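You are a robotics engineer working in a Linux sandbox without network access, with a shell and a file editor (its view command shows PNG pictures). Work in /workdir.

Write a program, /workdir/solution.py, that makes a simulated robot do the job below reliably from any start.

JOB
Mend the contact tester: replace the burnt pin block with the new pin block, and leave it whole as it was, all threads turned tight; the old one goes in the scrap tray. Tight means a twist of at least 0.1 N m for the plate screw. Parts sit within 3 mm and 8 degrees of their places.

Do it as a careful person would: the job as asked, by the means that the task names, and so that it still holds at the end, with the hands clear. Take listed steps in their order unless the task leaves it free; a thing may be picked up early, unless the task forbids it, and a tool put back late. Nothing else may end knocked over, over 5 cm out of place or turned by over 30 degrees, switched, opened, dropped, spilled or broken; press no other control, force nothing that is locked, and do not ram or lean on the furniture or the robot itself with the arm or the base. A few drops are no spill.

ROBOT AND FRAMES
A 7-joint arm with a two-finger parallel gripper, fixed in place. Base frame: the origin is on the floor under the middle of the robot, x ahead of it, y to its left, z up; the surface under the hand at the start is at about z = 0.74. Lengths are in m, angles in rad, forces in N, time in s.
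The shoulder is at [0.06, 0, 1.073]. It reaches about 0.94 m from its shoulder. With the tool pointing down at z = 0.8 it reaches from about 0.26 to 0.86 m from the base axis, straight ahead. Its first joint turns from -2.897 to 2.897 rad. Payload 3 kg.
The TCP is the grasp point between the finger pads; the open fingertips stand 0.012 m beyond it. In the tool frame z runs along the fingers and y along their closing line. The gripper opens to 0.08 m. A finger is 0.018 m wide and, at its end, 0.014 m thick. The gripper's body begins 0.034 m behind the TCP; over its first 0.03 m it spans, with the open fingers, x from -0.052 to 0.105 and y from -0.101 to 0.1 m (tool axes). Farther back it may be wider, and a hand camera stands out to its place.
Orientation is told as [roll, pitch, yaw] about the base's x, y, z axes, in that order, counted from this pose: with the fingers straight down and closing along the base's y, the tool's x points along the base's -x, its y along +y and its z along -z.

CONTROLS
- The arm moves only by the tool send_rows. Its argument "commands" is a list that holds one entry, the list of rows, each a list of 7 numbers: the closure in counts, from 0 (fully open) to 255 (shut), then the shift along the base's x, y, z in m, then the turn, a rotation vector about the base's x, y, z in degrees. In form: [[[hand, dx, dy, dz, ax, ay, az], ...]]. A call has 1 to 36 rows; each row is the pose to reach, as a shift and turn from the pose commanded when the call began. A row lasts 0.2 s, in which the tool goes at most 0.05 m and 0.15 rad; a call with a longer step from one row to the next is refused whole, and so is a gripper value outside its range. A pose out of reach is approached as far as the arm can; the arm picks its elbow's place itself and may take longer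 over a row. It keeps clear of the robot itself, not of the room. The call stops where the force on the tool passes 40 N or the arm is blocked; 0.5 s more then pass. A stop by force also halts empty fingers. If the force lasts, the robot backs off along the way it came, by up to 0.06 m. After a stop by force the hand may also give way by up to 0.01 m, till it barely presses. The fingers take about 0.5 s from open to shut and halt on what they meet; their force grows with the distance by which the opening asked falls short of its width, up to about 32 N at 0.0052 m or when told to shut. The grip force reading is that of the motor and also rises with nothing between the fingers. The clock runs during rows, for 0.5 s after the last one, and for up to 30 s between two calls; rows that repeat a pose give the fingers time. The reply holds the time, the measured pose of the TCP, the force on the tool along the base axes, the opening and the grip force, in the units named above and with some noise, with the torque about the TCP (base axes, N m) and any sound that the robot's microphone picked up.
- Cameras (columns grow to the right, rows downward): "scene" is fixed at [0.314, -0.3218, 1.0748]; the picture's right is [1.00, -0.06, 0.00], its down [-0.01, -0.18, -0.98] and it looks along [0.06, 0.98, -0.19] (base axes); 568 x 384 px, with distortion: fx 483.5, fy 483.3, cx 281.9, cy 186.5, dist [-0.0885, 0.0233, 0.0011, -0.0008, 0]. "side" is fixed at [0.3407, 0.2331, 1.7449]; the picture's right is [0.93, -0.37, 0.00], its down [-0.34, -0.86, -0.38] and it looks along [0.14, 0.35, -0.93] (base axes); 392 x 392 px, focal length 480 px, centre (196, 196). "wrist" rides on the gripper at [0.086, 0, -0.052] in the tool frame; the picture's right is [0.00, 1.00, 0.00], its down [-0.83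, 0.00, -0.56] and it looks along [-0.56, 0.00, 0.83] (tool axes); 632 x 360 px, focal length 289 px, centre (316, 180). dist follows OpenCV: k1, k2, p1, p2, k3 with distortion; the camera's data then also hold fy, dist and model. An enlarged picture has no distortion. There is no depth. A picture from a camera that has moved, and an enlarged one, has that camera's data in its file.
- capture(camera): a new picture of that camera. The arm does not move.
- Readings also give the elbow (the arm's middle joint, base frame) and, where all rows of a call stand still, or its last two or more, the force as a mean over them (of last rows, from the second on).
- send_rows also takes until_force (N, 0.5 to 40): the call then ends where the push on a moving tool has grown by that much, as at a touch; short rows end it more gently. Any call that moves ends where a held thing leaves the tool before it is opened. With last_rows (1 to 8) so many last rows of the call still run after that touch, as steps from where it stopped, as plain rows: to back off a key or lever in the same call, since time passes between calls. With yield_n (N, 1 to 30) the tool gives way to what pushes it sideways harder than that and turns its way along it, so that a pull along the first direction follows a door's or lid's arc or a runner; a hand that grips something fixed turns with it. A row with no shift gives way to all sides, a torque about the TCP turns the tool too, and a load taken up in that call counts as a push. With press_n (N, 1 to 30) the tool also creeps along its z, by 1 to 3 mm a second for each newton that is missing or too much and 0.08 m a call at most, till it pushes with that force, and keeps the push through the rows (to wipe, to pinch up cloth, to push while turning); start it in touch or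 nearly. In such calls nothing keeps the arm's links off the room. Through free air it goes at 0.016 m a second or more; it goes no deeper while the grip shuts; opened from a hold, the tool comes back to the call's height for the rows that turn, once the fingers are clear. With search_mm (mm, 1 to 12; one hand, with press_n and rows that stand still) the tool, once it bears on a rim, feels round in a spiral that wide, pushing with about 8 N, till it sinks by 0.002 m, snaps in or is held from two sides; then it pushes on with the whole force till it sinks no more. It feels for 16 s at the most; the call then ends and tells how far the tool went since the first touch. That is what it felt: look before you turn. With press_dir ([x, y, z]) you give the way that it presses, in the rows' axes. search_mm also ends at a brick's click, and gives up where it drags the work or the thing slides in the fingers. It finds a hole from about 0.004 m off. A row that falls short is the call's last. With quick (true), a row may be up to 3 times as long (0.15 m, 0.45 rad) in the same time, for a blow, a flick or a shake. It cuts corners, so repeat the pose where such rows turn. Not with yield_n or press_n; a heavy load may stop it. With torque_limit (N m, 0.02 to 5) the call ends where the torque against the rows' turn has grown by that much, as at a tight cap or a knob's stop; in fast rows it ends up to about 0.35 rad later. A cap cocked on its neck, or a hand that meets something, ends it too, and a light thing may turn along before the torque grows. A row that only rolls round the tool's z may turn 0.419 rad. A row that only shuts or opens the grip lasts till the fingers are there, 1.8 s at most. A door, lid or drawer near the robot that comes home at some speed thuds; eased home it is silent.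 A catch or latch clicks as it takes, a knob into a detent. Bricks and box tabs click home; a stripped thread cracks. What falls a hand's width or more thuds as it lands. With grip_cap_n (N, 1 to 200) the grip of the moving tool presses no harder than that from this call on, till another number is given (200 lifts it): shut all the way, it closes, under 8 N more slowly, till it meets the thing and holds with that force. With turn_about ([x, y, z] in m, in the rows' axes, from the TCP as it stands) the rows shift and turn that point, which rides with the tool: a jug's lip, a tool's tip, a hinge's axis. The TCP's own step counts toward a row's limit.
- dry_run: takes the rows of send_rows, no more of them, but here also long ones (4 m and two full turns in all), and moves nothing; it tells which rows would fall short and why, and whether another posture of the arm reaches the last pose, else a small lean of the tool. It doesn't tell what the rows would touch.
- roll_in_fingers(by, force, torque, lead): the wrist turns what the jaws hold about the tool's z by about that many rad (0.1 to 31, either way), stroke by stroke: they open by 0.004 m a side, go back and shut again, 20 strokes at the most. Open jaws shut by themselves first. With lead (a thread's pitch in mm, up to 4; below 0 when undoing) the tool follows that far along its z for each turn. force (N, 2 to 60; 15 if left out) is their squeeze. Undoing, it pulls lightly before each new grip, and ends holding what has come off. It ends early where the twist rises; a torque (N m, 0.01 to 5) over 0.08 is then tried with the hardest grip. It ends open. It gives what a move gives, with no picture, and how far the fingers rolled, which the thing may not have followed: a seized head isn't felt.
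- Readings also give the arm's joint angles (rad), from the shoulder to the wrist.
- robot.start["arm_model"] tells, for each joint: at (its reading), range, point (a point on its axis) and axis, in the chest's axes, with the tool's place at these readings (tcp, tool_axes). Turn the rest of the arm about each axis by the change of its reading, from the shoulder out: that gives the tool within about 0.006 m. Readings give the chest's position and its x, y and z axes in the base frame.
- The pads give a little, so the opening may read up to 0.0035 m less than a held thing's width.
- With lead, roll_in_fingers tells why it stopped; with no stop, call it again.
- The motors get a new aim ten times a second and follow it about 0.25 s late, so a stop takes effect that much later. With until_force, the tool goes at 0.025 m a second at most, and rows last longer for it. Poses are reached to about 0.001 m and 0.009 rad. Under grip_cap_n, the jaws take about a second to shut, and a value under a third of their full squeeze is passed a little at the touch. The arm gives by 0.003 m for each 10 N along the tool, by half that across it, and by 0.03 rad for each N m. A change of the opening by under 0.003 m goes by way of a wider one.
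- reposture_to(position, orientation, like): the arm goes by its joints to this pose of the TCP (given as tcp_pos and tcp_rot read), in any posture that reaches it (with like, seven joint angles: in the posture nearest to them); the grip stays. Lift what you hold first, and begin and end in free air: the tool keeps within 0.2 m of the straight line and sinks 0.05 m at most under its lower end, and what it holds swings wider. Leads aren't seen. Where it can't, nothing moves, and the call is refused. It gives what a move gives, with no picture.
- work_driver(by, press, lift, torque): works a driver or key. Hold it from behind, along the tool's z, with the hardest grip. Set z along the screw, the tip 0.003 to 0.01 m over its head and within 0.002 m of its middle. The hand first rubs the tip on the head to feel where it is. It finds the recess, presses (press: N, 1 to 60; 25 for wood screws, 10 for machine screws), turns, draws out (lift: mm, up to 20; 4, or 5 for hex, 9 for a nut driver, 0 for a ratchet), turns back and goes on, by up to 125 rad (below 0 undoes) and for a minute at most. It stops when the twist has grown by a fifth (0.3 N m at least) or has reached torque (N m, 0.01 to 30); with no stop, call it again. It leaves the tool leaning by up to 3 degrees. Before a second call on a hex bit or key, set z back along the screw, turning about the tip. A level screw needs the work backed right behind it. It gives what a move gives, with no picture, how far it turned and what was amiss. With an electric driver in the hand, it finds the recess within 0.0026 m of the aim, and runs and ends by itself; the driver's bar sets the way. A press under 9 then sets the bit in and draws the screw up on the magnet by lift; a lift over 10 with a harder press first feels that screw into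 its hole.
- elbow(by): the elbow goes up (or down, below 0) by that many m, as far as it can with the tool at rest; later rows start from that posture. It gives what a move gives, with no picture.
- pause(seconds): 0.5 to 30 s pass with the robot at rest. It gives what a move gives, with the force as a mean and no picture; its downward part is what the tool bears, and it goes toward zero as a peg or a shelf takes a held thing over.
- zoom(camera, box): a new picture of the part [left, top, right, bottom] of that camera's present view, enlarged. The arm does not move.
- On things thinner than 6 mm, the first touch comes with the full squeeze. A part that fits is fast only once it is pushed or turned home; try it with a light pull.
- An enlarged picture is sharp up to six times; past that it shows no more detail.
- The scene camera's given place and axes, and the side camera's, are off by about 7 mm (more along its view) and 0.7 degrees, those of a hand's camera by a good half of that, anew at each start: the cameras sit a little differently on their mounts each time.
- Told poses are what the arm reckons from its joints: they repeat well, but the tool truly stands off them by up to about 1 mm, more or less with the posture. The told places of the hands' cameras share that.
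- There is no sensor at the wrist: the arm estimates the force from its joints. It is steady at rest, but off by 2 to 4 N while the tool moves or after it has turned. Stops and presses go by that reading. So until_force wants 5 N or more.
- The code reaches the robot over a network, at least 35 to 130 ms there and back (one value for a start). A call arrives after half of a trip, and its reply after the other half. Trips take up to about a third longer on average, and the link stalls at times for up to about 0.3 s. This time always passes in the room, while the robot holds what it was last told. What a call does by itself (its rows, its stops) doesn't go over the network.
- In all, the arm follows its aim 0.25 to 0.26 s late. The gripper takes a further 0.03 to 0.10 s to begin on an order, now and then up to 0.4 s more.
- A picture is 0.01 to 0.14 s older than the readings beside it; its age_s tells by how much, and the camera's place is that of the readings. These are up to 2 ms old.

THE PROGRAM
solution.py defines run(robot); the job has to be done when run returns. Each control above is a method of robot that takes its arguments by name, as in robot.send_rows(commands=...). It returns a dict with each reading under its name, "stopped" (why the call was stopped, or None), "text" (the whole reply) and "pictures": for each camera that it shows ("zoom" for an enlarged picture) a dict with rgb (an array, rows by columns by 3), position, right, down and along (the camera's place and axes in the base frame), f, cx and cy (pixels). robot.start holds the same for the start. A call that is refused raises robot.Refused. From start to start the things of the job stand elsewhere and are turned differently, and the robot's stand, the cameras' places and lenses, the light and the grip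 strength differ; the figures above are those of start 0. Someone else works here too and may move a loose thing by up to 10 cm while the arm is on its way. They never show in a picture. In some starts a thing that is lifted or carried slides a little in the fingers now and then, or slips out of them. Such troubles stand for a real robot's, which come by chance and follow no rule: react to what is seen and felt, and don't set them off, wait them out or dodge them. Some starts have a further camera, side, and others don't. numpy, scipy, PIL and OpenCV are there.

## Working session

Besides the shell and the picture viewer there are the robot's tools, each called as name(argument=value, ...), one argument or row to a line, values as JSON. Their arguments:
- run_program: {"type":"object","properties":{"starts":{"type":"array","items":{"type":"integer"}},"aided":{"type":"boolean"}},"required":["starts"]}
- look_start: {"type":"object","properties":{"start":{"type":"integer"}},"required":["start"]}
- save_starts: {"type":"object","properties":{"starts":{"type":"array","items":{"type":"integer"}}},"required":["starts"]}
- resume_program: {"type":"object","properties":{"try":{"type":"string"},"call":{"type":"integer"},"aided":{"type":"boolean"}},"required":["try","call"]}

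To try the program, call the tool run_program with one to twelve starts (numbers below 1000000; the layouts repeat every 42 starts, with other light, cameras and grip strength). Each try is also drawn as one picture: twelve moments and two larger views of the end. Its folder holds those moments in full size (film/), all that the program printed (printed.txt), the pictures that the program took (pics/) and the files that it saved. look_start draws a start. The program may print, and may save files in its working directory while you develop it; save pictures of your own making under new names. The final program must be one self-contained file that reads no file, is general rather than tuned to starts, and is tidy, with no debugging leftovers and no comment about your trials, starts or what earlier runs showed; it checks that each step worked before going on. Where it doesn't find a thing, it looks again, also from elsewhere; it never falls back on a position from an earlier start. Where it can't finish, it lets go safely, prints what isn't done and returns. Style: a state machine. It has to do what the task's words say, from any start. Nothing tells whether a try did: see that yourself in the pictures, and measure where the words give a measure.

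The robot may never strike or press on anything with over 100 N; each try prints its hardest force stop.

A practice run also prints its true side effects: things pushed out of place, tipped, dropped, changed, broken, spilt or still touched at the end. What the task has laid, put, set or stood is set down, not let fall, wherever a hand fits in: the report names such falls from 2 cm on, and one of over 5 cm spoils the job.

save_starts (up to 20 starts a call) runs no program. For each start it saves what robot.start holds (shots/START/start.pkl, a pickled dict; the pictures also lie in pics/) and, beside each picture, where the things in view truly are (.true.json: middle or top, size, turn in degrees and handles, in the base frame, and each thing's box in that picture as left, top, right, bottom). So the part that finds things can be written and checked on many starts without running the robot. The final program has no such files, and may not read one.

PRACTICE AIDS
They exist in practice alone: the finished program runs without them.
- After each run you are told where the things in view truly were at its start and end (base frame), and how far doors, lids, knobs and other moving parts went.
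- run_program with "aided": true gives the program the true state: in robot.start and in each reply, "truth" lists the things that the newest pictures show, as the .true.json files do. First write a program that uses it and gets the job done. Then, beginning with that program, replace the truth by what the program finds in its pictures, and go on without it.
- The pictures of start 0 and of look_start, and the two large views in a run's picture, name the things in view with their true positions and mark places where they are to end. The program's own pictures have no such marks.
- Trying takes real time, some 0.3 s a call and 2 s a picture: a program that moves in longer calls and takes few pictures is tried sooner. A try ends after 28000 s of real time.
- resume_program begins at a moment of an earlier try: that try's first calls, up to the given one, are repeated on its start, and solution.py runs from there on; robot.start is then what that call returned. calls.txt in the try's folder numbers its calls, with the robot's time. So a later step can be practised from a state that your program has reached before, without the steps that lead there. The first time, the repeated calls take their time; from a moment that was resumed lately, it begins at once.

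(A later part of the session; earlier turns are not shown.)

```bash
cd /workdir; cat src/30_view.py src/40_things.py
```

```text
# ---------------------------------------------------------------- pictures

# Each colour is a range of log(red / green) and of log(green / blue), counted from the table's.
COLOURS = {
    "blue": (-3.0, -0.35, -3.0, -0.5),
    "red": (0.42, 4.0, -0.7, 0.5),
    "green": (-4.0, -0.4, 0.0, 3.0),
    "gold": (0.04, 0.42, 0.3, 4.0),
    "brown": (0.1, 0.42, 0.08, 0.8),
}
DIRECTIONS = 12


def chroma(rgb):
    return -np.diff(np.log(rgb + 6), axis=-1)


def direction_of(normals):
    return np.rint(np.arctan2(normals[..., 1], normals[..., 0]) * DIRECTIONS / np.pi).astype(int) % DIRECTIONS


class View:
    """One picture of the wrist camera, with the poses at which it was taken."""

    def __init__(self, picture, mount, tint, opening):
        self.rgb = cv2.GaussianBlur(np.asarray(picture["rgb"], np.float32), (0, 0), 0.8)
        self.size = np.array(self.rgb.shape[1::-1])
        self.focal = picture["f"]
        self.centre = np.array([picture["cx"], picture["cy"]]) - 0.5
        axes = np.column_stack([picture[name] for name in ("right", "down", "along")])
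        self.told = shift(*picture["position"]) @ turn(*rotvec(axes))
        self.pose = self.told @ mount
        self.tint = tint
        self.tool = self.told @ inv(CAMERA)
        self.fingers = fingers(round(opening / MM))

    def project(self, points):
        local = apply(inv(self.pose), points)
        return self.centre + self.focal * local[..., :2] / np.maximum(local[..., 2:], 1e-3)

    def cast(self, pixels, height):
        """Where the pixels' lines of sight pass a height."""
        slope = (np.asarray(pixels, float) - self.centre) / self.focal
        ray = slope @ self.pose[:3, :2].T + self.pose[:3, 2]
        return place_of(self.pose) + ray * (height - self.pose[2, 3]) / np.minimum(ray[..., 2:], -0.01)

    def shows(self, pixels, border=3):
        return ((pixels >= border) & (pixels <= self.size - 1 - border)).all(-1)

    def index(self, pixels):
        whole = np.clip(np.rint(pixels), 0, self.size - 1).astype(int)
        return whole[..., 1], whole[..., 0]

    def coloured(self, colour):
        tone = chroma(self.rgb) - self.tint
        return ((tone > COLOURS[colour][0::2]) & (tone < COLOURS[colour][1::2])).all(-1)

    def covered(self, bodies, grow):
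        """The pixels that the bodies, each a shape and its pose, take up."""
        mask = np.zeros(self.rgb.shape[:2], np.uint8)
        for shape, pose in bodies:
            for box in shape.hulls:
                corners = list(product(*(box.reshape(3, 2) + [-grow, grow])))
                pixels = np.clip(self.project(apply(pose, corners)), -1e4, 1e4)
                cv2.fillConvexPoly(mask, cv2.convexHull(np.rint(pixels).astype(np.int32)), 1)
        return mask > 0

    @cached_property
    def gradient(self):
        """The strength and the direction of the change of colour at each pixel."""
        gx, gy = (cv2.Sobel(self.rgb, -1, *order, scale=1 / 8) for order in ((1, 0), (0, 1)))
        xx, xy, yy = (cv2.GaussianBlur((a * b).sum(-1), (0, 0), 0.7)
                      for a, b in ((gx, gx), (gx, gy), (gy, gy)))
        return np.sqrt(np.hypot(xx - yy, 2 * xy)), np.arctan2(2 * xy, xx - yy) / 2

    @cached_property
    def grain(self):
        return max(0.5, float(np.percentile(self.gradient[0], 40)))

    @cached_property
    def crispness(self):
        """How far the gradient stands out from that round it; the edges of shadows hardly do."""
        return self.gradient[0] - cv2.GaussianBlur(self.gradient[0], (0, 0), 2)

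    @cached_property
    def edges(self):
        strength, angle = self.gradient
        gx, gy = ((strength * part(angle) * 20 / self.grain).astype(np.int16) for part in (np.cos, np.sin))
        return (cv2.Canny(gx, gy, 45, 75, L2gradient=True) > 0) & (self.crispness > 0.6 * self.grain)

    def distance_to(self, edges):
        """For each of several directions, how far each pixel is from an edge that runs that way."""
        maps = []
        for angle in np.arange(DIRECTIONS) * np.pi / DIRECTIONS:
            alike = edges & (np.abs(wrap(self.gradient[1] - angle, np.pi)) < 18 * DEG)
            maps.append(cv2.distanceTransform((~alike).astype(np.uint8), cv2.DIST_L2, 3))
        return np.array(maps)

    @cached_property
    def edge_distance(self):
        return self.distance_to(self.edges)

    def traced(self, bodies):
        """The pixels on the edges of the bodies, and on the fingers."""
        mask = self.covered([(self.fingers, self.tool)], MM).astype(np.uint8)
        for body in bodies:
            points, pixels, normals = self.outline(*body, [other for other in bodies if other is not body])
            strokes = normals[:, ::-1] * [-1, 1] * body[0].step * self.focal / norm(points - place_of(self.pose))[:, None]
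            cv2.polylines(mask, np.rint(np.stack([pixels - strokes, pixels + strokes], 1)).astype(np.int32), False, 1, 3)
        return mask > 0

    def outline(self, shape, pose, screens):
        """The edge points of a shape that this picture shows: places, pixels and normals."""
        eye = place_of(self.pose)
        points, tangents = shape.edges(apply(inv(pose), eye))
        points, tangents = apply(pose, points), tangents @ pose[:3, :3].T
        seen = np.flatnonzero(self.shows(self.project(points)))
        for screen, at, grow in [(shape, pose, -0.1 * MM), (self.fingers, self.tool, 0.3 * MM),
                                 *[(*body, -0.3 * MM) for body in screens]]:
            back = inv(at)
            seen = seen[~screen.hides(apply(back, eye), apply(back, points[seen]), grow)]
        pixels = self.project(points[seen])
        along = unit(self.project(points[seen] + tangents[seen] * 1e-4) - pixels)
        return points[seen], pixels, along[:, ::-1] * [-1, 1]

    def edge_offsets(self, pixels, normals, reach):
        """How far along each normal the likeliest edge lies, and whether there is one."""
        if not len(pixels):
            return np.zeros(0), np.zeros(0, bool)
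        steps = np.arange(-reach - 1, reach + 1.1, 0.5)
        across = pixels[:, None] + normals[:, None] * steps[:, None]
        sideways = normals[:, None, ::-1] * [1, -1]
        profile = sum(cv2.remap(self.rgb, (across + side * sideways).astype(np.float32), None,
                                cv2.INTER_CUBIC, borderMode=cv2.BORDER_REPLICATE)
                      for side in (-2.4, -1.2, 0, 1.2, 2.4)) / 5
        slope = norm(profile[:, 2:] - profile[:, :-2])
        before, peak, after, steps = slope[:, :-2], slope[:, 1:-1], slope[:, 2:], steps[2:-2]
        merit = np.sqrt(peak) * np.exp(-1.5 * (steps / reach) ** 2)
        merit *= (peak > before) & (peak >= after) & (peak > 1.8 * self.grain)
        best = np.arange(len(pixels)), merit.argmax(1)
        bend = np.minimum((before - 2 * peak + after)[best], -1e-6)
        return steps[best[1]] + 0.25 * (before - after)[best] / bend, merit[best] > 0

    def support(self, shape, pose, screens):
        """The share of a shape's edges that the picture bears out; all directions count alike."""
        _, pixels, normals = self.outline(shape, pose, screens)
        offsets, found = self.edge_offsets(pixels, normals, 3)
        at = self.index(pixels + normals * offsets[:, None])
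        askew = np.abs(wrap(self.gradient[1][at] - np.arctan2(normals[:, 1], normals[:, 0]), np.pi))
        found &= (np.abs(offsets) < 1.3) & (askew < 25 * DEG) & (self.crispness[at] > 0.3 * self.grain)
        facing = len(shape.edges(apply(inv(pose), place_of(self.pose)))[0])
        borne, whole = (np.linalg.det(some.T @ some) for some in (normals[found], normals))
        return np.sqrt(max(borne, 0) / (whole + 1)) * min(1, 3 * len(pixels) / facing)

    def search(self, shape, poses, offsets, step, screens):
        """Tries each pose at each offset. Gives each at its best offset, the best first."""
        ranked = []
        for pose in poses:
            points, _, normals = self.outline(shape, pose, screens)
            if len(points) < 8:
                continue
            some = slice(None, None, len(points) // 150 * 2 + 1)
            pixels = self.project(points[some] + offsets[:, None])
            distance = self.edge_distance[(direction_of(normals[some]), *self.index(pixels))]
            leeway = 2 + step * self.focal / norm(points.mean(0) - place_of(self.pose))
            score = (np.clip(1 - distance / leeway, 0, 1) * self.shows(pixels)).mean(1)
            ranked.append((score.max(), shift(*offsets[score.argmax()]) @ pose))
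        return [pose for _, pose in sorted(ranked, key=lambda entry: -entry[0])]


def blobs(mask, least):
    """The connected patches of a mask as lists of pixels, the largest first."""
    _, labels, stats, _ = cv2.connectedComponentsWithStats(mask.astype(np.uint8))
    areas = stats[:, cv2.CC_STAT_AREA]
    return [np.argwhere(labels == label)[:, ::-1] for label in np.argsort(-areas)
            if label and areas[label] >= least]


def slack(x=0.0, y=0.0, z=0.0, roll=0.0, pitch=0.0, yaw=0.0):
    """How far a fit may well move a pose, in mm and degrees."""
    return np.array([x * MM, y * MM, z * MM, roll * DEG, pitch * DEG, yaw * DEG])


def fit(views, shape, pose, freedom, screens=(), pivot=None, reaches=(6, 4, 3, 2), mount=slack()):
    """Moves a pose till the shape's edges lie on those in the pictures.

    It moves along and about the pivot's axes. With slack for the mount, the views move too.
    """
    pivot = shift(*place_of(pose)) if pivot is None else pivot
    local, cameras = inv(pivot) @ pose, [view.pose for view in views]
    scale, change = np.concatenate([freedom, mount]), np.zeros(12)
    frame = pivot
    for reach in reaches:
        slopes, misses = [], []
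        for view in views:
            points, pixels, normals = view.outline(shape, frame @ local, screens)
            offsets, found = view.edge_offsets(pixels, normals, reach)
            seen = apply(inv(view.pose), points)
            pull = np.column_stack([normals, -(normals * seen[:, :2]).sum(1) / seen[:, 2]])
            pull *= view.focal / seen[:, 2:]
            push = pull @ (inv(frame) @ view.pose)[:3, :3].T
            slopes.append(np.hstack([push, np.cross(apply(inv(frame), points), push),
                                     -pull, -np.cross(seen, pull)])[found] * scale)
            misses.append(offsets[found])
        slopes, misses, step = np.vstack(slopes), np.concatenate(misses), np.zeros(12)
        for width in np.geomspace(reach, reach / 3, 8):
            weight = (1 + ((misses - slopes @ step) / width) ** 2) ** -2 * (2 / reach) ** 2
            step = np.linalg.solve(slopes.T @ (slopes * weight[:, None]) + np.eye(12),
                                   slopes.T @ (weight * misses) - change)
        change += step
        frame = pivot @ nudge(change[:6] * freedom)
        for view, camera in zip(views, cameras):
            view.pose = camera @ nudge(change[6:] * mount)
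    return frame @ local


class Eye:
    """Takes pictures with the wrist camera, whose seat on the hand is off by the mount."""

    PIXEL = 0.25 * MM

    def __init__(self, robot, arm):
        self.robot, self.arm = robot, arm
        self.mount, self.tint = np.eye(4), np.array([0.03, 0.16])
        self.sample = robot.start["pictures"]["wrist"]

    def develop(self, picture):
        view = View(picture, self.mount, self.tint, self.arm.opening)
        self.arm.reckon(view.tool)
        return view

    def wide(self):
        return self.develop(self.robot.capture(camera="wrist")["pictures"]["wrist"])

    def coloured_places(self, colour, height):
        """Where the fixed camera sees a colour, if what shows it lies at this height."""
        view = View(self.robot.capture(camera="scene")["pictures"]["scene"], np.eye(4), self.tint, WIDEST)
        return view.cast(np.argwhere(view.coloured(colour))[:, ::-1], height)

    def close(self, points):
        """An enlarged picture that takes in the points."""
        lens = View(self.sample, self.mount, self.tint, self.arm.opening)
        lens.pose = self.arm.pose @ CAMERA @ self.mount
        pixels = np.clip(lens.project(points), 0, lens.size)
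        finest = self.PIXEL * lens.focal / norm(points.mean(0) - place_of(lens.pose))
        size = lens.size * np.clip(max(*np.ptp(pixels, axis=0) / lens.size, finest), 0.2, 1)
        corner = np.clip((pixels.max(0) + pixels.min(0) - size) / 2, 0, lens.size - size)
        box = np.rint([*corner, *(corner + size)]).astype(int).tolist()
        return self.develop(self.robot.zoom(camera="wrist", box=box)["pictures"]["zoom"])


# ---------------------------------------------------------------- the things, in mm

POST_X, POCKET_X = 72, 23.5
POCKET_Z, KEEPER_Z, SPACER_Z, NEST_Z, POST_TOP, SCREW_Z = 40, 56, 64, 78, 82, 88
SHANK, SCREW_HEAD, SCREW_TRAVEL = 16, 4, 6
TRAY_FLOOR, RACK_FLOOR, RACK_TOP = 4, 6, 70
BAR_Z, BAR_IN, BAR_OUT = 102.5, 21, 31


def both_sides(x0, x1, y0, y1, z0, z1):
    return [(x0, x1, y0, y1, z0, z1), (x0, x1, -y1, -y0, z0, z1)]


def nest_boxes(z):
    return [(-86, 86, -29, 29, z, z + 10), (-59.2, -55.1, -16.1, 16.1, z + 10, z + 19),
            *both_sides(16.1, 38.3, 24.6, 28.7, z + 10, z + 19),
            *both_sides(-50.1, -27.8, 24.6, 28.7, z + 10, z + 19),
            *both_sides(53.3, 59.4, 13, 24.1, z + 10, z + 25)]


def walls(half_x, half_y, thick, z0, z1, x=0):
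    return [(x - half_x, x - half_x + thick, -half_y, half_y, z0, z1),
            (x + half_x - thick, x + half_x, -half_y, half_y, z0, z1),
            (x - half_x, x + half_x, -half_y, thick - half_y, z0, z1),
            (x - half_x, x + half_x, half_y - thick, half_y, z0, z1)]


def rim(half_x, half_y, corner, z, facing):
    sides = [(corner - half_x, -half_y, half_x - corner, -half_y),
             (half_x, corner - half_y, half_x, half_y - corner)]
    return [(*np.multiply(side, sign), z, facing) for side in sides for sign in (1, -1)]


CASE = (-100, 100, -55, 55, 0, POCKET_Z, 2, 2)
WHOLE_TESTER = Shape([CASE, (-86, 86, -20, 20, KEEPER_Z, SPACER_Z), *nest_boxes(NEST_Z)],
                     rings=[(POCKET_X, 0, 7, SCREW_Z, 1)], step=3)
BASE = Shape([CASE], rods=[(x, 0, *size) for x in (POST_X, -POST_X)
                           for size in [(9, POCKET_Z, KEEPER_Z), (6, KEEPER_Z, POST_TOP - 0.5)]],
             bulk=[*walls(16.5, 22.5, 3.9, POCKET_Z, POCKET_Z + 6, POCKET_X), (-118, 118, -10, 10, 0, 7)])
NEST = Shape(nest_boxes(0), rings=[(POCKET_X, 0, 7, 10, 1)],
             bulk=[(x - 5, x + 5, -5, 5, 10, 20) for x in (POST_X, -POST_X)])
KEEPER = Shape([(-86, 86, -20, 20, 0, 8)],
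               rings=[(x, 0, radius, z, facing) for z, facing in [(8, 1), (0, -1)]
                      for x, radius in [(POST_X, 6.5), (-POST_X, 6.5), (POCKET_X, 7)]])
SPACER = Shape(rods=[(0, 0, 10.35, 0.3, 14)], rings=[(0, 0, 7.2, 14, 1), (0, 0, 7.2, 0.3, -1)], step=1.5)
BLOCK = Shape([(-12, 12, -18, 18, 0, 16, 1, 1)], bulk=[(-3, 3, -4.5, 4.5, 16, 36)], step=1.5)
PINS = Shape([(-2, 2, -3.3, 3.3, 17, 35.5)], step=1.5)
HEAD = Shape(rods=[(0, 0, 5.5, 0, 2.6)], step=1)
SCREW = Shape(rods=[(0, 0, 2.8, 1, SHANK), (0, 0, 5.5, SHANK, SHANK + 3)], step=0.8)
TRAY = Shape(lines=[*rim(45, 37.5, 12, 24, 1), *rim(44, 36.5, 12, 1, -1)],
             bulk=[*walls(45, 37.5, 4, 0, 25), (-45, 45, -37, 37, 0, TRAY_FLOOR)])
STAND = Shape([(-36, 36, -18, 18, 0, 8, 1, 1)], rods=[(x, 0, 4.85, 8, 18) for x in (18, -18)])
LEAFLET = Shape([(-210, 210, 0, 297, -2, 0)], step=6,
                lines=[(-200, 130, 200, 130, 0, 1), *[(x, 8, x, 250, 0, 1) for x in (-101, 0, 101)]])
DRIVER = Shape([(-20.6, 20.6, -20.5, 20.5, 112.2, 219.9, 4.5, 5)],
               rods=[(0, 0, 14.4, 94, 112), (0, 0, 3.25, 10, 84)], bulk=[(-1, 1, -1, 1, 0, 10)])
RACK_BLOCK = (-52.5, 137.5, -35, 35, 0, RACK_TOP)
RACK = Shape([RACK_BLOCK], rings=[(0, 0, 5.3, RACK_TOP, 1)], bulk=[(66, 106, -20, 20, RACK_TOP, 198)], step=4)
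FULL_RACK = Shape([RACK_BLOCK, (-20.6, 20.6, -20.5, 20.5, 118, 226, 4.5, 5)], step=4)


def holds_across(width, yaws, tip_height, tilts, alongs=(0,), cost=0.0):
    """Ways to hold a thing from above, each as (cost, hand pose in the thing's frame, width).

    The fingertips end tip_height over the thing's foot, a distance along from its middle.
    """
    for yaw, tilt, along in product(np.multiply(yaws, DEG), np.multiply(tilts, DEG), alongs):
        height = tip_height + 12 * np.cos(tilt) + 9 * abs(np.sin(tilt))
        place = np.array([along * np.cos(yaw % np.pi), along * np.sin(yaw % np.pi), height]) * MM
        yield cost + 3 * abs(tilt) + 0.1 * abs(along), hand_pose(place, yaw, tilt), width * MM


TILTS = (0, *np.outer((8, 15, 25, 35, 45, 55, 65, 75, 90, 105, 120, 135), (1, -1)).flat)


def plate_holds(width, thickness, middle):
    """Ways to hold a plate by its two long sides or, if it stands on one of them, by the other."""
    alongs = (middle, 25, -25, 45, -45, 62, -62)
    yield from holds_across(width, (0, 180), 0.15 * thickness, TILTS[:5], alongs)
    yield from holds_across(width, (0, 180), thickness - 5, TILTS[:7], alongs, 0.5)
    for side, depth in product((1, -1), (10, 6)):
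        edge = shift(0, -side * width / 2 * MM, thickness / 2 * MM) @ turn(x=-side * np.pi / 2)
        for cost, hold, gap in holds_across(thickness, (0, 180), width - depth, TILTS[:5], alongs, 3 - 0.2 * depth):
            yield cost, edge @ hold, gap


NEST_HOLDS, KEEPER_HOLDS = list(plate_holds(58, 10, -6)), list(plate_holds(40, 8, -4))
SPACER_HOLDS = [*holds_across(20, range(0, 360, 45), 1.5, TILTS, (0, 3.5, -3.5, 6, -6)),
                 *holds_across(20, range(0, 360, 45), 5, TILTS[:5], cost=0.5),
                 *[(3.0, shift(z=7 * MM) @ turn(z=roll * DEG) @ turn(x=side * np.pi / 2) @ shift(z=-5 * MM), 14 * MM)
                   for roll, side in product(range(0, 360, 15), (1, -1))]]
CORNER_TO_CORNER = [base + side * angle for base, side, angle in product((0, 180), (1, -1), (26, 34, 42))]
BLOCK_HOLDS = [hold for tip_height, cost in [(2, 0.0), (8.3, 0.1)] for hold in
                [*holds_across(24, (90, 270), tip_height, TILTS, (0, 6, -6, 11, -11), cost),
                 *holds_across(36, (0, 180), tip_height, TILTS, (0, 6, -6), cost + 0.3),
                 *holds_across(42.5, CORNER_TO_CORNER, tip_height, TILTS[:7], cost=cost + 4.0)]]
BLOCK_HOLDS += holds_across(24, (90, 270), 10, range(-30, 31, 3), (12, -12), 2.0)
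SCREW_HOLDS = [(0.01 * tilt + 0.3 * back - 0.1 * x,
                 hand_pose((0, 0, (SHANK + 1.5) * MM), -side * np.pi / 2, side * tilt * DEG)
                 @ shift(-side * x * MM, 0, -(7.7 + back) * MM), 11 * MM)
                for side, tilt, x, back in product((1, -1), (0, 45, 55, 65, 79), (0, 6.5), (0, 1.5))]
SCREW_HOLDS += [(3 + 0.1 * abs(x), shift(z=10 * MM) @ turn(x=-79 * DEG) @ hand_pose((x * MM, 0, 9 * MM), yaw), 20 * MM)
                 for yaw, x in product((0, np.pi), (0, 5, -5))]
DRIVER_HOLDS = [(0.03 * tilt, hand_pose((0, 0, 199 * MM), yaw * DEG, tilt * DEG), 42 * MM)
                 for yaw in range(0, 360, 90) for tilt in (*range(0, 44, 4), 48, 56, 64)]


UPRIGHT, ON_SIDE, ON_END = np.eye(4), turn(y=90 * DEG), turn(x=90 * DEG)
ROCKING = (turn(x=25 * DEG), turn(y=25 * DEG))
TOPPLING = tuple(turn(x=angle * DEG) for angle in (58, -58, 70, -70))
LIKELY, SURE = 0.3, 0.52


class Thing:
    """Something on the table; its pose is None while it is not known.

    It looks the same after a turn by its period. It can lie on the table in each of its rests, and
    comes to the first of them by itself if it is let go of in one of its leans.
    Its colour is centred on its core, and its mark is a detail that tells its top from its foot.
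    It counts as seen where a picture bears out the sure share of its edges.
    """

    def __init__(self, name, shape, colour=None, period=360, holds=(), rests=(UPRIGHT,), leans=(),
                 core=None, mark=None, sure=SURE):
        self.name, self.shape, self.colour, self.mark, self.sure = name, shape, colour, mark, sure
        self.period = period * DEG
        self.holds = holds
        self.rests = [self.resting(rest) for rest in rests]
        self.leans = [self.resting(lean) for lean in leans]
        self.core = shape.hulls[0].reshape(3, 2).mean(1) if core is None else np.array(core) * MM
        self.pose = None
        self.last_place = None

    def resting(self, turned):
        return raised(turned, -self.lowest(turned))

    def lowest(self, pose):
        return apply(pose, self.shape.skin(self.shape.radius / 8))[:, 2].min()

    def reversals(self, pose):
        """The poses in which the thing's body takes up the same room, turned over or end for end."""
        return [pose @ shift(*self.core) @ turn(*axis) @ shift(*-self.core) for axis in np.pi * np.eye(3)]

    def lose(self):
        if self.pose is not None:
            self.pose, self.last_place = None, self.middle()

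    def middle(self):
        return apply(self.pose, self.core)

    def box(self, margin, pose=None):
        corners = self.shape.corners + margin * np.sign(self.shape.corners - self.shape.middle)
        return apply(self.pose if pose is None else pose, corners)
```

```bash
cd /workdir; cat src/50_scene.py src/60_pilot.py
```

```text
# ---------------------------------------------------------------- the scene

ON_TABLE = slack(4, 4, yaw=5)
Fit = namedtuple("Fit", "support pose")
NO_FIT = Fit(0.0, None)


def best_of(fits):
    return max([NO_FIT, *fits], key=lambda entry: entry.support)


class Scene:
    """Where the things are, as the pictures tell it."""

    def __init__(self):
        self.base = Thing("tester", BASE)
        self.nest = Thing("nest plate", NEST, "blue", 360, NEST_HOLDS, (UPRIGHT, ON_END, inv(ON_END)), TOPPLING)
        self.keeper = Thing("keeper plate", KEEPER, None, 360, KEEPER_HOLDS, (UPRIGHT, ON_END), TOPPLING)
        self.spacers = [Thing(f"{which} spacer", SPACER, "gold", 1, SPACER_HOLDS, (UPRIGHT, ON_END), ROCKING)
                        for which in ("first", "second")]
        self.burnt, self.fresh = (Thing(f"{which} pin block", BLOCK, None, 180, BLOCK_HOLDS,
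                                        (UPRIGHT, ON_SIDE, ON_END), ROCKING, mark=PINS)
                                  for which in ("burnt", "new"))
        self.screw = Thing("fallen screw", SCREW, None, 1, SCREW_HOLDS, [turn(x=79 * DEG)], ROCKING,
                           core=(0, 0, 10), sure=LIKELY)
        self.tray = Thing("scrap tray", TRAY, "red", 180, core=(0, 0, 12))
        self.driver = Thing("electric driver", DRIVER, "red", 90, DRIVER_HOLDS, (ON_SIDE, UPRIGHT))
        self.rack = Thing("driver rack", RACK, "brown")
        self.stand = Thing("screw stand", STAND, period=180)
        self.leaflet = Thing("leaflet", LEAFLET, rests=[turn(x=60.5 * DEG)], core=(0, 30, 0))
        self.things = [self.base, self.nest, self.keeper, *self.spacers, self.burnt, self.fresh, self.screw,
                       self.tray, self.driver, self.rack, self.stand, self.leaflet]
        self.seats = {part: shift(x * MM, 0, z * MM) for part, x, z in [
            (self.nest, 0, NEST_Z), (self.keeper, 0, KEEPER_Z),
            (self.spacers[0], POST_X, SPACER_Z), (self.spacers[1], -POST_X, SPACER_Z),
            (self.burnt, POCKET_X, POCKET_Z), (self.fresh, POCKET_X, POCKET_Z)]}
        # Where on the bench the parts are best laid, so that none is carried over another.
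        self.berths = {self.nest: (-0.27, 0), self.keeper: (-0.17, 0),
                       self.spacers[0]: (-0.17, -0.17), self.spacers[1]: (-0.17, 0.17)}

    def set_tester(self, pose):
        self.base.pose = pose
        for part in (self.nest, self.keeper, *self.spacers, self.burnt):
            part.pose = pose @ self.seats[part]

    @property
    def bench(self):
        """A frame at the tester's foot, with x leading away from the robot."""
        outward = bearing_of(place_of(self.base.pose))
        return flat(*place_of(self.base.pose), outward + wrap(yaw_of(self.base.pose) + 90 * DEG - outward, np.pi))

    def bodies(self, *but):
        return [(thing.shape, thing.pose) for thing in self.things if thing.pose is not None and thing not in but]

    def room(self, points, *but):
        """How far each point is from the table or the nearest thing, up to 0.05 m."""
        room = np.minimum(points[:, 2] - TABLE, 0.05)
        low, high = points.min(0) - 0.05, points.max(0) + 0.05
        for shape, pose in self.bodies(*but):
            corners = apply(pose, shape.corners)
            if (corners.min(0) < high).all() and (corners.max(0) > low).all():
                local = apply(inv(pose), points)
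                near = np.flatnonzero(((local > shape.low - 0.05) & (local < shape.high + 0.05)).all(1))
                if len(near):
                    room[near] = np.minimum(room[near], shape.distance(local[near]))
        return room

    def clutter(self, view, *but):
        """The pixels near edges that no known thing accounts for."""
        known = view.covered([*self.bodies(*but), (view.fingers, view.tool)], 4 * MM)
        stray = view.edges & (view.gradient[0] > 2.5 + 3 * view.grain) & ~known
        rows, columns = np.nonzero(stray)
        places = apply(inv(self.bench), view.cast(np.column_stack([columns, rows]), TABLE))
        stray[rows, columns] = (np.abs(places[:, :2]) < [0.36, 0.5]).all(1)
        return cv2.dilate(stray.astype(np.uint8), np.ones((7, 7), np.uint8)) > 0

    def best_fit(self, view, thing, poses, offsets, step, freedom, pivot=None):
        """The best fit among some poses, each tried at offsets that lie a step apart."""
        screens, fits = self.bodies(thing), []
        for pose in view.search(thing.shape, poses, offsets, step, screens)[:4]:
            reach = 3 + step * view.focal / norm(apply(pose, thing.core) - place_of(view.pose))
            pose = fit([view], thing.shape, pose, freedom, screens, pivot, np.geomspace(reach, 2, 4))
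            fits.append(Fit(view.support(thing.shape, pose, screens), pose))
        return best_of(fits)

    def find(self, view, thing, freedom=ON_TABLE):
        """Looks for a thing all over a picture. Gives the likely fits, the best first."""
        if thing.colour:
            mask = view.coloured(thing.colour) & ~view.covered(self.lookalikes(thing), 3 * MM)
            mask = cv2.morphologyEx(mask.astype(np.uint8), cv2.MORPH_CLOSE, np.ones((7, 7), np.uint8))
        else:
            mask = self.clutter(view, thing)
        patches = sorted(blobs(mask, 40), key=lambda patch: -(view.crispness[view.index(patch)] ** 2).sum())
        fits = []
        for patch, rest in product(patches[:5], thing.rests):
            core = apply(rest, thing.core)
            radius = norm((apply(rest, thing.shape.corners) - core)[:, :2]).max()
            places = view.cast(patch, TABLE + core[2])
            middle, half = (places.max(0) + places.min(0)) / 2, np.ptp(places, axis=0)[:2] / 2
            if not 0.2 * radius < norm(half) < 0.1 + 2 * radius:
                continue
            step = np.clip(radius / 12, 2 * MM, 10 * MM)
            yaws = np.arange(0, thing.period if tilt_of(rest) < DEG else 2 * np.pi, 7.5 * DEG)
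            poses = [flat(*middle, yaw) @ shift(*-core) @ rest for yaw in yaws]
            offsets = grid(*(0.5 * radius + np.maximum(half - 0.7 * radius, 0)), step)
            fits.append(self.best_fit(view, thing, poses, offsets, step, freedom))
        fits = [entry for entry in fits if entry.support > LIKELY and not self.overlaps(thing, entry.pose)]
        return sorted(fits, key=lambda entry: -entry.support)

    def gaps(self, thing, pose):
        """How far from the other things each point of a thing would be."""
        points = apply(pose, thing.shape.skin(8 * MM))
        return np.min([np.ones(len(points)), *(shape.distance(apply(inv(at), points))
                                               for shape, at in self.bodies(thing))], axis=0)

    def overlaps(self, thing, pose):
        return (self.gaps(thing, pose) < -3 * MM).mean() > 0.1

    def is_possible(self, thing, pose):
        return thing.lowest(pose) > TABLE - 12 * MM and not self.overlaps(thing, pose)

    def lookalikes(self, thing):
        """The known things that may show the same colour as this one."""
        return [(other.shape, other.pose) for other in self.things if other is not thing and other.pose is not None
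                and (other.colour == thing.colour or other in (self.leaflet, self.rack) and thing.colour != "red")]

    def refind(self, view, thing, pose, span=9 * MM):
        """Looks for a thing near a pose, at the same height and lean."""
        round_ = thing.period <= DEG and tilt_of(pose) < 10 * DEG
        poses = [swung(pose, apply(pose, thing.core), yaw) for yaw in spread(0 if round_ else 9 * DEG, 3 * DEG)]
        return self.best_fit(view, thing, poses, grid(span, span, 1.5 * MM), 1.5 * MM,
                             slack(4, 4) if round_ else ON_TABLE)

    def screw_seat(self, side):
        return self.base.pose @ shift(side * POST_X * MM, 0, SCREW_Z * MM)

    def screw_offset(self, view, side, offsets, freedom):
        """How far a screw's head is from its seat on the nest plate; None if it is at none of the offsets."""
        seat, nest = self.screw_seat(side), self.base.pose @ self.seats[self.nest]
        seat = fit([view], NEST, nest, slack(0.5, 0.5, 0.5, yaw=0.3), pivot=seat, reaches=(8, 5, 3, 2)) @ inv(nest) @ seat
        found = self.best_fit(view, Thing("screw head", HEAD), [seat], offsets, 0.25 * MM, freedom)
        return place_of(found.pose) - place_of(seat) if found.support > LIKELY else None

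    def joint_fit(self, views, thing, pose, reaches=(8, 6, 4, 3, 2)):
        """Fits a thing to several pictures at once, free to move every way."""
        screens = self.bodies(thing)
        pose = fit(views, thing.shape, pose, slack(3, 3, 3, 6, 6, 6), screens, shift(*apply(pose, thing.core)), reaches)
        return Fit(np.mean(sorted(view.support(thing.shape, pose, screens) for view in views)[-2:]), pose)

    def right_way_round(self, views, thing, pose):
        """Of the poses that look much alike, the fit that the details bear out; upright if in doubt."""
        def merit(found):
            screens = [*self.bodies(thing), (thing.shape, found.pose)]
            detail = np.mean([view.support(thing.mark, found.pose, screens) for view in views]) if thing.mark else 0
            return found.support + detail + self.is_possible(thing, found.pose) + 0.08 * found.pose[2, 2]

        found = self.joint_fit(views, thing, pose, (16, 12, 8, 6, 4, 3, 2))
        return max([found, *(self.joint_fit(views, thing, other) for other in thing.reversals(found.pose))], key=merit)


class Hunt:
    """Looks for a fallen thing in any pose, by breeding guesses that match several pictures."""

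    def __init__(self, scene, views, thing):
        self.scene, self.views, self.thing = scene, views, thing
        self.random = np.random.default_rng(0)
        self.rims = self.random.permutation(thing.shape.rims)[:110]
        self.inside = thing.core + self.random.uniform(-0.35, 0.35, (12, 3)) * np.diff(thing.shape.hulls[0])[::2]
        self.distances = [view.distance_to(view.edges & ~view.traced(scene.bodies(thing))) for view in views]
        self.tones = [view.coloured(thing.colour) & ~view.covered(scene.lookalikes(thing), 0)
                      for view in views] if thing.colour else None

    def score(self, turns, places, leeway):
        point, tangent, one, two, radius = np.split(self.rims, [3, 6, 9, 12], axis=1)
        matrices, total = turns.as_matrix(), 0.0
        backs = matrices.transpose(0, 2, 1)
        points = (point + radius * unit(one + two) - self.thing.core) @ backs + places[:, None]
        ahead = points + MM * tangent @ backs
        for number, view in enumerate(self.views):
            sight = place_of(view.pose) - places
            local = (sight[:, None] @ matrices)[:, 0]
            pixels = view.project(points)
            along = view.project(ahead) - pixels
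            faces = (local @ one.T > 0).astype(int) + (local @ two.T > 0)
            weight = (faces == 1) + 0.5 * (faces == 2) * (radius[:, 0] < 1.5 * MM)
            distance = self.distances[number][(direction_of(along[..., ::-1] * [-1, 1]), *view.index(pixels))]
            near = np.clip(1 - distance / (1.5 + leeway * view.focal / norm(sight))[:, None], 0, 1)
            total += (near * weight * view.shows(pixels)).sum(1) / (weight.sum(1) + 1)
            if self.tones:
                inside = (self.inside - self.thing.core) @ backs + places[:, None]
                total += 0.3 * self.tones[number][view.index(view.project(inside))].mean(1)
        return total

    def guesses(self, centre, span, count):
        """Poses about a centre in which the thing would lie on something."""
        thing, random = self.thing, self.random
        places = centre + random.uniform([-span, -span, -0.04], [span, span, 0.03 + thing.shape.radius], (count, 3))
        room = self.scene.room(places, thing)
        places = places[(room > 0) & (room < 0.7 * thing.shape.radius)]
        rests = np.array(thing.rests)[random.integers(len(thing.rests), size=len(places)), :3, :3]
        turned = Rotation.from_rotvec(random.uniform(-np.pi, np.pi, places.shape) * [0, 0, 1])
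        leaning = Rotation.from_rotvec(random.laplace(0, 10 * DEG, places.shape))
        return leaning * turned * Rotation.from_matrix(rests), places

    def run(self, centre, span):
        size = self.thing.shape.radius
        leeways = np.geomspace(3 * MM + size / 6, MM, 10)
        turns, places = self.guesses(centre, span, 60000)
        scores = np.concatenate([self.score(turns[some], places[some], leeways[0])
                                 for some in np.array_split(np.arange(len(places)), 10)])
        for leeway, count in zip(leeways, np.geomspace(1000, 25, len(leeways)).astype(int)):
            brood = 6000 // count
            parents = np.repeat(np.argsort(-scores)[:count], brood)
            steps = self.random.normal(0, leeway / 2, (len(parents), 6)) * self.random.uniform(0, 1, (len(parents), 1))
            steps[::brood] = 0
            turns, places = Rotation.from_rotvec(2 * steps[:, 3:] / size) * turns[parents], places[parents] + steps[:, :3]
            scores = self.score(turns, places, leeway)
            best = scores.reshape(-1, brood).argmax(1) + np.arange(0, len(parents), brood)
            turns, places, scores = turns[best], places[best], scores[best]
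        poses = [shift(*places[best]) @ turn(*turns[best].as_rotvec()) @ shift(*-self.thing.core)
                 for best in np.argsort(-scores)[:10]]
        fits = [self.scene.joint_fit(self.views, self.thing, pose) for pose in poses]
        return best_of(found for found in fits if self.scene.is_possible(self.thing, found.pose))


# ---------------------------------------------------------------- keeping clear

HOVER = 0.06
# A manner in which the open fingers come round a thing: their play, the room round them in mm, its
# cost, how far aside they come down, so that in shutting they sweep the thing along the table,
# and how far they stand askew to its sides, which gives a rough hold that will only do for parking.
Manner = namedtuple("Manner", "play room cost aside askew", defaults=(0, 0))
CENTRED = [Manner(14 * MM, 5, 0.0), Manner(8 * MM, 2.5, 0.6), Manner(5 * MM, 0.5, 1.8)]
SWEEPING = [Manner((8 + 2 * abs(aside)) * MM, 1.5, 1.5, aside * MM) for aside in (12, -12, 24, -24)]
ASKEW = [Manner(play * MM, 1, 4 + 0.2 * angle - 0.1 * play, askew=side * angle * DEG)
         for angle, side, play in product((8, 16, 23), (1, -1), (14, 8))]


class Grasp(namedtuple("Grasp", "cost hold width manner")):
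    """A hold, which is the hand's pose in the thing's frame, and the manner of coming at it."""

    @property
    def opening(self):
        return self.width + self.manner.play

    @property
    def approach(self):
        tip = shift(0, -np.sign(self.manner.askew) * self.width / 2, 12 * MM)
        return self.hold @ shift(y=self.manner.aside) @ tip @ turn(x=self.manner.askew) @ inv(tip)


class Pilot:
    """Chooses hand poses and ways between them that are in reach and touch nothing."""

    MARGIN = 12 * MM

    def __init__(self, scene, arm):
        self.scene, self.arm = scene, arm

    def clearance(self, pose, opening, room, *but):
        points, need = hand_spheres(round(opening / MM), room)
        return (self.scene.room(apply(pose, points), *but) - need).min()

    def leeway(self, pose, opening, *but):
        """The clearance of the hand together with what it holds."""
        held = self.arm.held
        least = self.clearance(pose, opening, 1, held)
        if held:
            least = min(least, self.scene.room(apply(pose @ self.arm.hold, held.shape.skin(6 * MM)), held, *but).min())
        return least

    def can_lower(self, pose, opening, room, *but):
        """Whether the hand can come straight down to a pose."""
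        return (all(in_reach(raised(pose, height), 2 * MM) for height in (0, HOVER))
                and all(self.clearance(raised(pose, HOVER * share), opening, room, *but) > -0.5 * MM
                        for share in (0, 0.3, 0.6, 1)))

    def can_close(self, pose, width, thing):
        return self.clearance(pose, width + 2 * MM, 0, thing) > 0

    @staticmethod
    def strain(pose):
        """The cost of a hand pose: little for a turned wrist, more for a stretched arm, most for a wrist bent back."""
        bearing = bearing_of(place_of(pose))
        stretched = sum(not in_reach(pose, spare * MM) for spare in (8, 16))
        bent_back = (turn(z=-bearing) @ pose)[0, 2] > 0.85
        return 0.12 * abs(hand_yaw(pose) - bearing - 15 * DEG) + 0.3 * stretched + 3 * bent_back

    def release_cost(self, thing, pose, width):
        for play, room, cost, *_ in CENTRED if self.can_close(pose, width, thing) else ():
            if self.can_lower(pose, width + play, room, thing):
                return cost / 2 + self.strain(pose), width + play
        return np.inf, None

    def choose_goal(self, thing, hold, width, goals):
        """The cost, the index and the opening to let go with, for the best of the goals."""
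        best = np.inf, None, None
        for index, (cost, goal) in enumerate(goals):
            if cost + self.strain(goal @ hold) < best[0]:
                extra, opening = self.release_cost(thing, goal @ hold, width)
                if cost + extra < best[0]:
                    best = cost + extra, index, opening
        return best

    def options(self, thing, pose, rough):
        """For each hold from above, the grasps that lead to it. The cheapest come first."""
        slides = bool(thing.lowest(pose) < TABLE + 3 * MM)
        manners = sorted(CENTRED + SWEEPING * slides + ASKEW * rough, key=lambda manner: manner.cost)
        holds = [(cost + self.strain(pose @ hold), hold, width) for cost, hold, width in thing.holds
                 if tilt_of(pose @ hold @ DOWN) < 50 * DEG]
        for cost, hold, width in sorted(holds, key=lambda entry: entry[0]):
            yield [Grasp(cost + manner.cost, hold, width, manner) for manner in manners
                   if width + manner.play < WIDEST + MM]

    def serves(self, thing, pose, grasp, *but):
        hand = pose @ grasp.approach
        return (self.can_lower(hand, grasp.opening, grasp.manner.room, *but)
                and self.can_close(hand, grasp.width, thing))

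    def can_take(self, thing, pose, rough=False):
        """Whether the fingers could get at a thing that lay in this pose."""
        return any(self.serves(thing, pose, grasp, thing)
                   for grasps in self.options(thing, pose, rough) for grasp in grasps)

    def choose_grasp(self, thing, goals, rough=False):
        """The grasp that best serves one of the goals."""
        least, best, floor = np.inf, None, min(cost for cost, _ in goals)
        for grasps in self.options(thing, thing.pose, rough):
            grasp = next((grasp for grasp in grasps
                          if grasp.cost + floor < least and self.serves(thing, thing.pose, grasp)), None)
            cost = grasp.cost + self.choose_goal(thing, grasp.hold, grasp.width, goals)[0] if grasp else np.inf
            if cost < least:
                least, best = cost, grasp
        if best is None:
            raise Awkward(thing)
        return best

    def passable(self, waypoints, opening):
        """Whether a route is clear; near its ends it may be as tight as they are."""
        ends = [(place_of(end), self.leeway(end, opening) - 1.5 * MM) for end in (waypoints[0], waypoints[-1])]
        poses = []
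        for start, end in zip(waypoints, waypoints[1:]):
            count = steps_between(start, end, 12 * MM, 6 * DEG)
            poses += between(start, end, np.arange(1, count + 1) / count)
        return all(map(in_reach, poses[2:])) and all(
            self.leeway(pose, opening) > min(self.MARGIN, *(leeway + 0.1 * norm((place_of(pose) - place)[:2])
                                                            for place, leeway in ends))
            for pose in poses)

    def travel(self, goal, gap=None):
        """Goes to a pose by the shortest clear route; an empty hand arrives opened to the gap."""
        arm = self.arm
        if gap is not None:
            arm.gap = min(arm.gap, gap)
        opening = arm.opening if arm.held else arm.gap
        if arm.miss(goal) > 2 * MM:
            route = next((route for route in self.routes(goal) if self.passable([arm.pose, *route], opening)), None)
            if route is None or self.leeway(goal, opening) < -0.5 * MM:
                raise Setback("there is no clear way for the hand")
            arm.follow(route, 0.1 if arm.held else 0.18)
        if gap is not None and gap > arm.gap:
            arm.grip(gap)

    def routes(self, goal):
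        yield [goal]
        start = self.arm.pose
        for height, back in sorted(product((0, 0.025, 0.05, 0.09, 0.14, 0.2, 0.27), (0, 0.04, 0.1, 0.2)), key=sum):
            top = max(start[2, 3], goal[2, 3]) + height
            corners = [drawn_in(raised(end, top - end[2, 3]), back) for end in (start, goal)
                       if back or top > end[2, 3]]
            yield [*corners, goal]

    def vantage(self, pose, opening):
        """A pose to look from: the one given, drawn in and raised as far as it needs."""
        for back, height in sorted(product(np.arange(0, 0.2, 0.015), np.arange(0, 0.2, 0.03)), key=sum):
            moved = drawn_in(raised(pose, height), back)
            if in_reach(moved, 8 * MM) and self.leeway(moved, opening) > self.MARGIN:
                return moved
        raise Setback("there is no place to look from")
```

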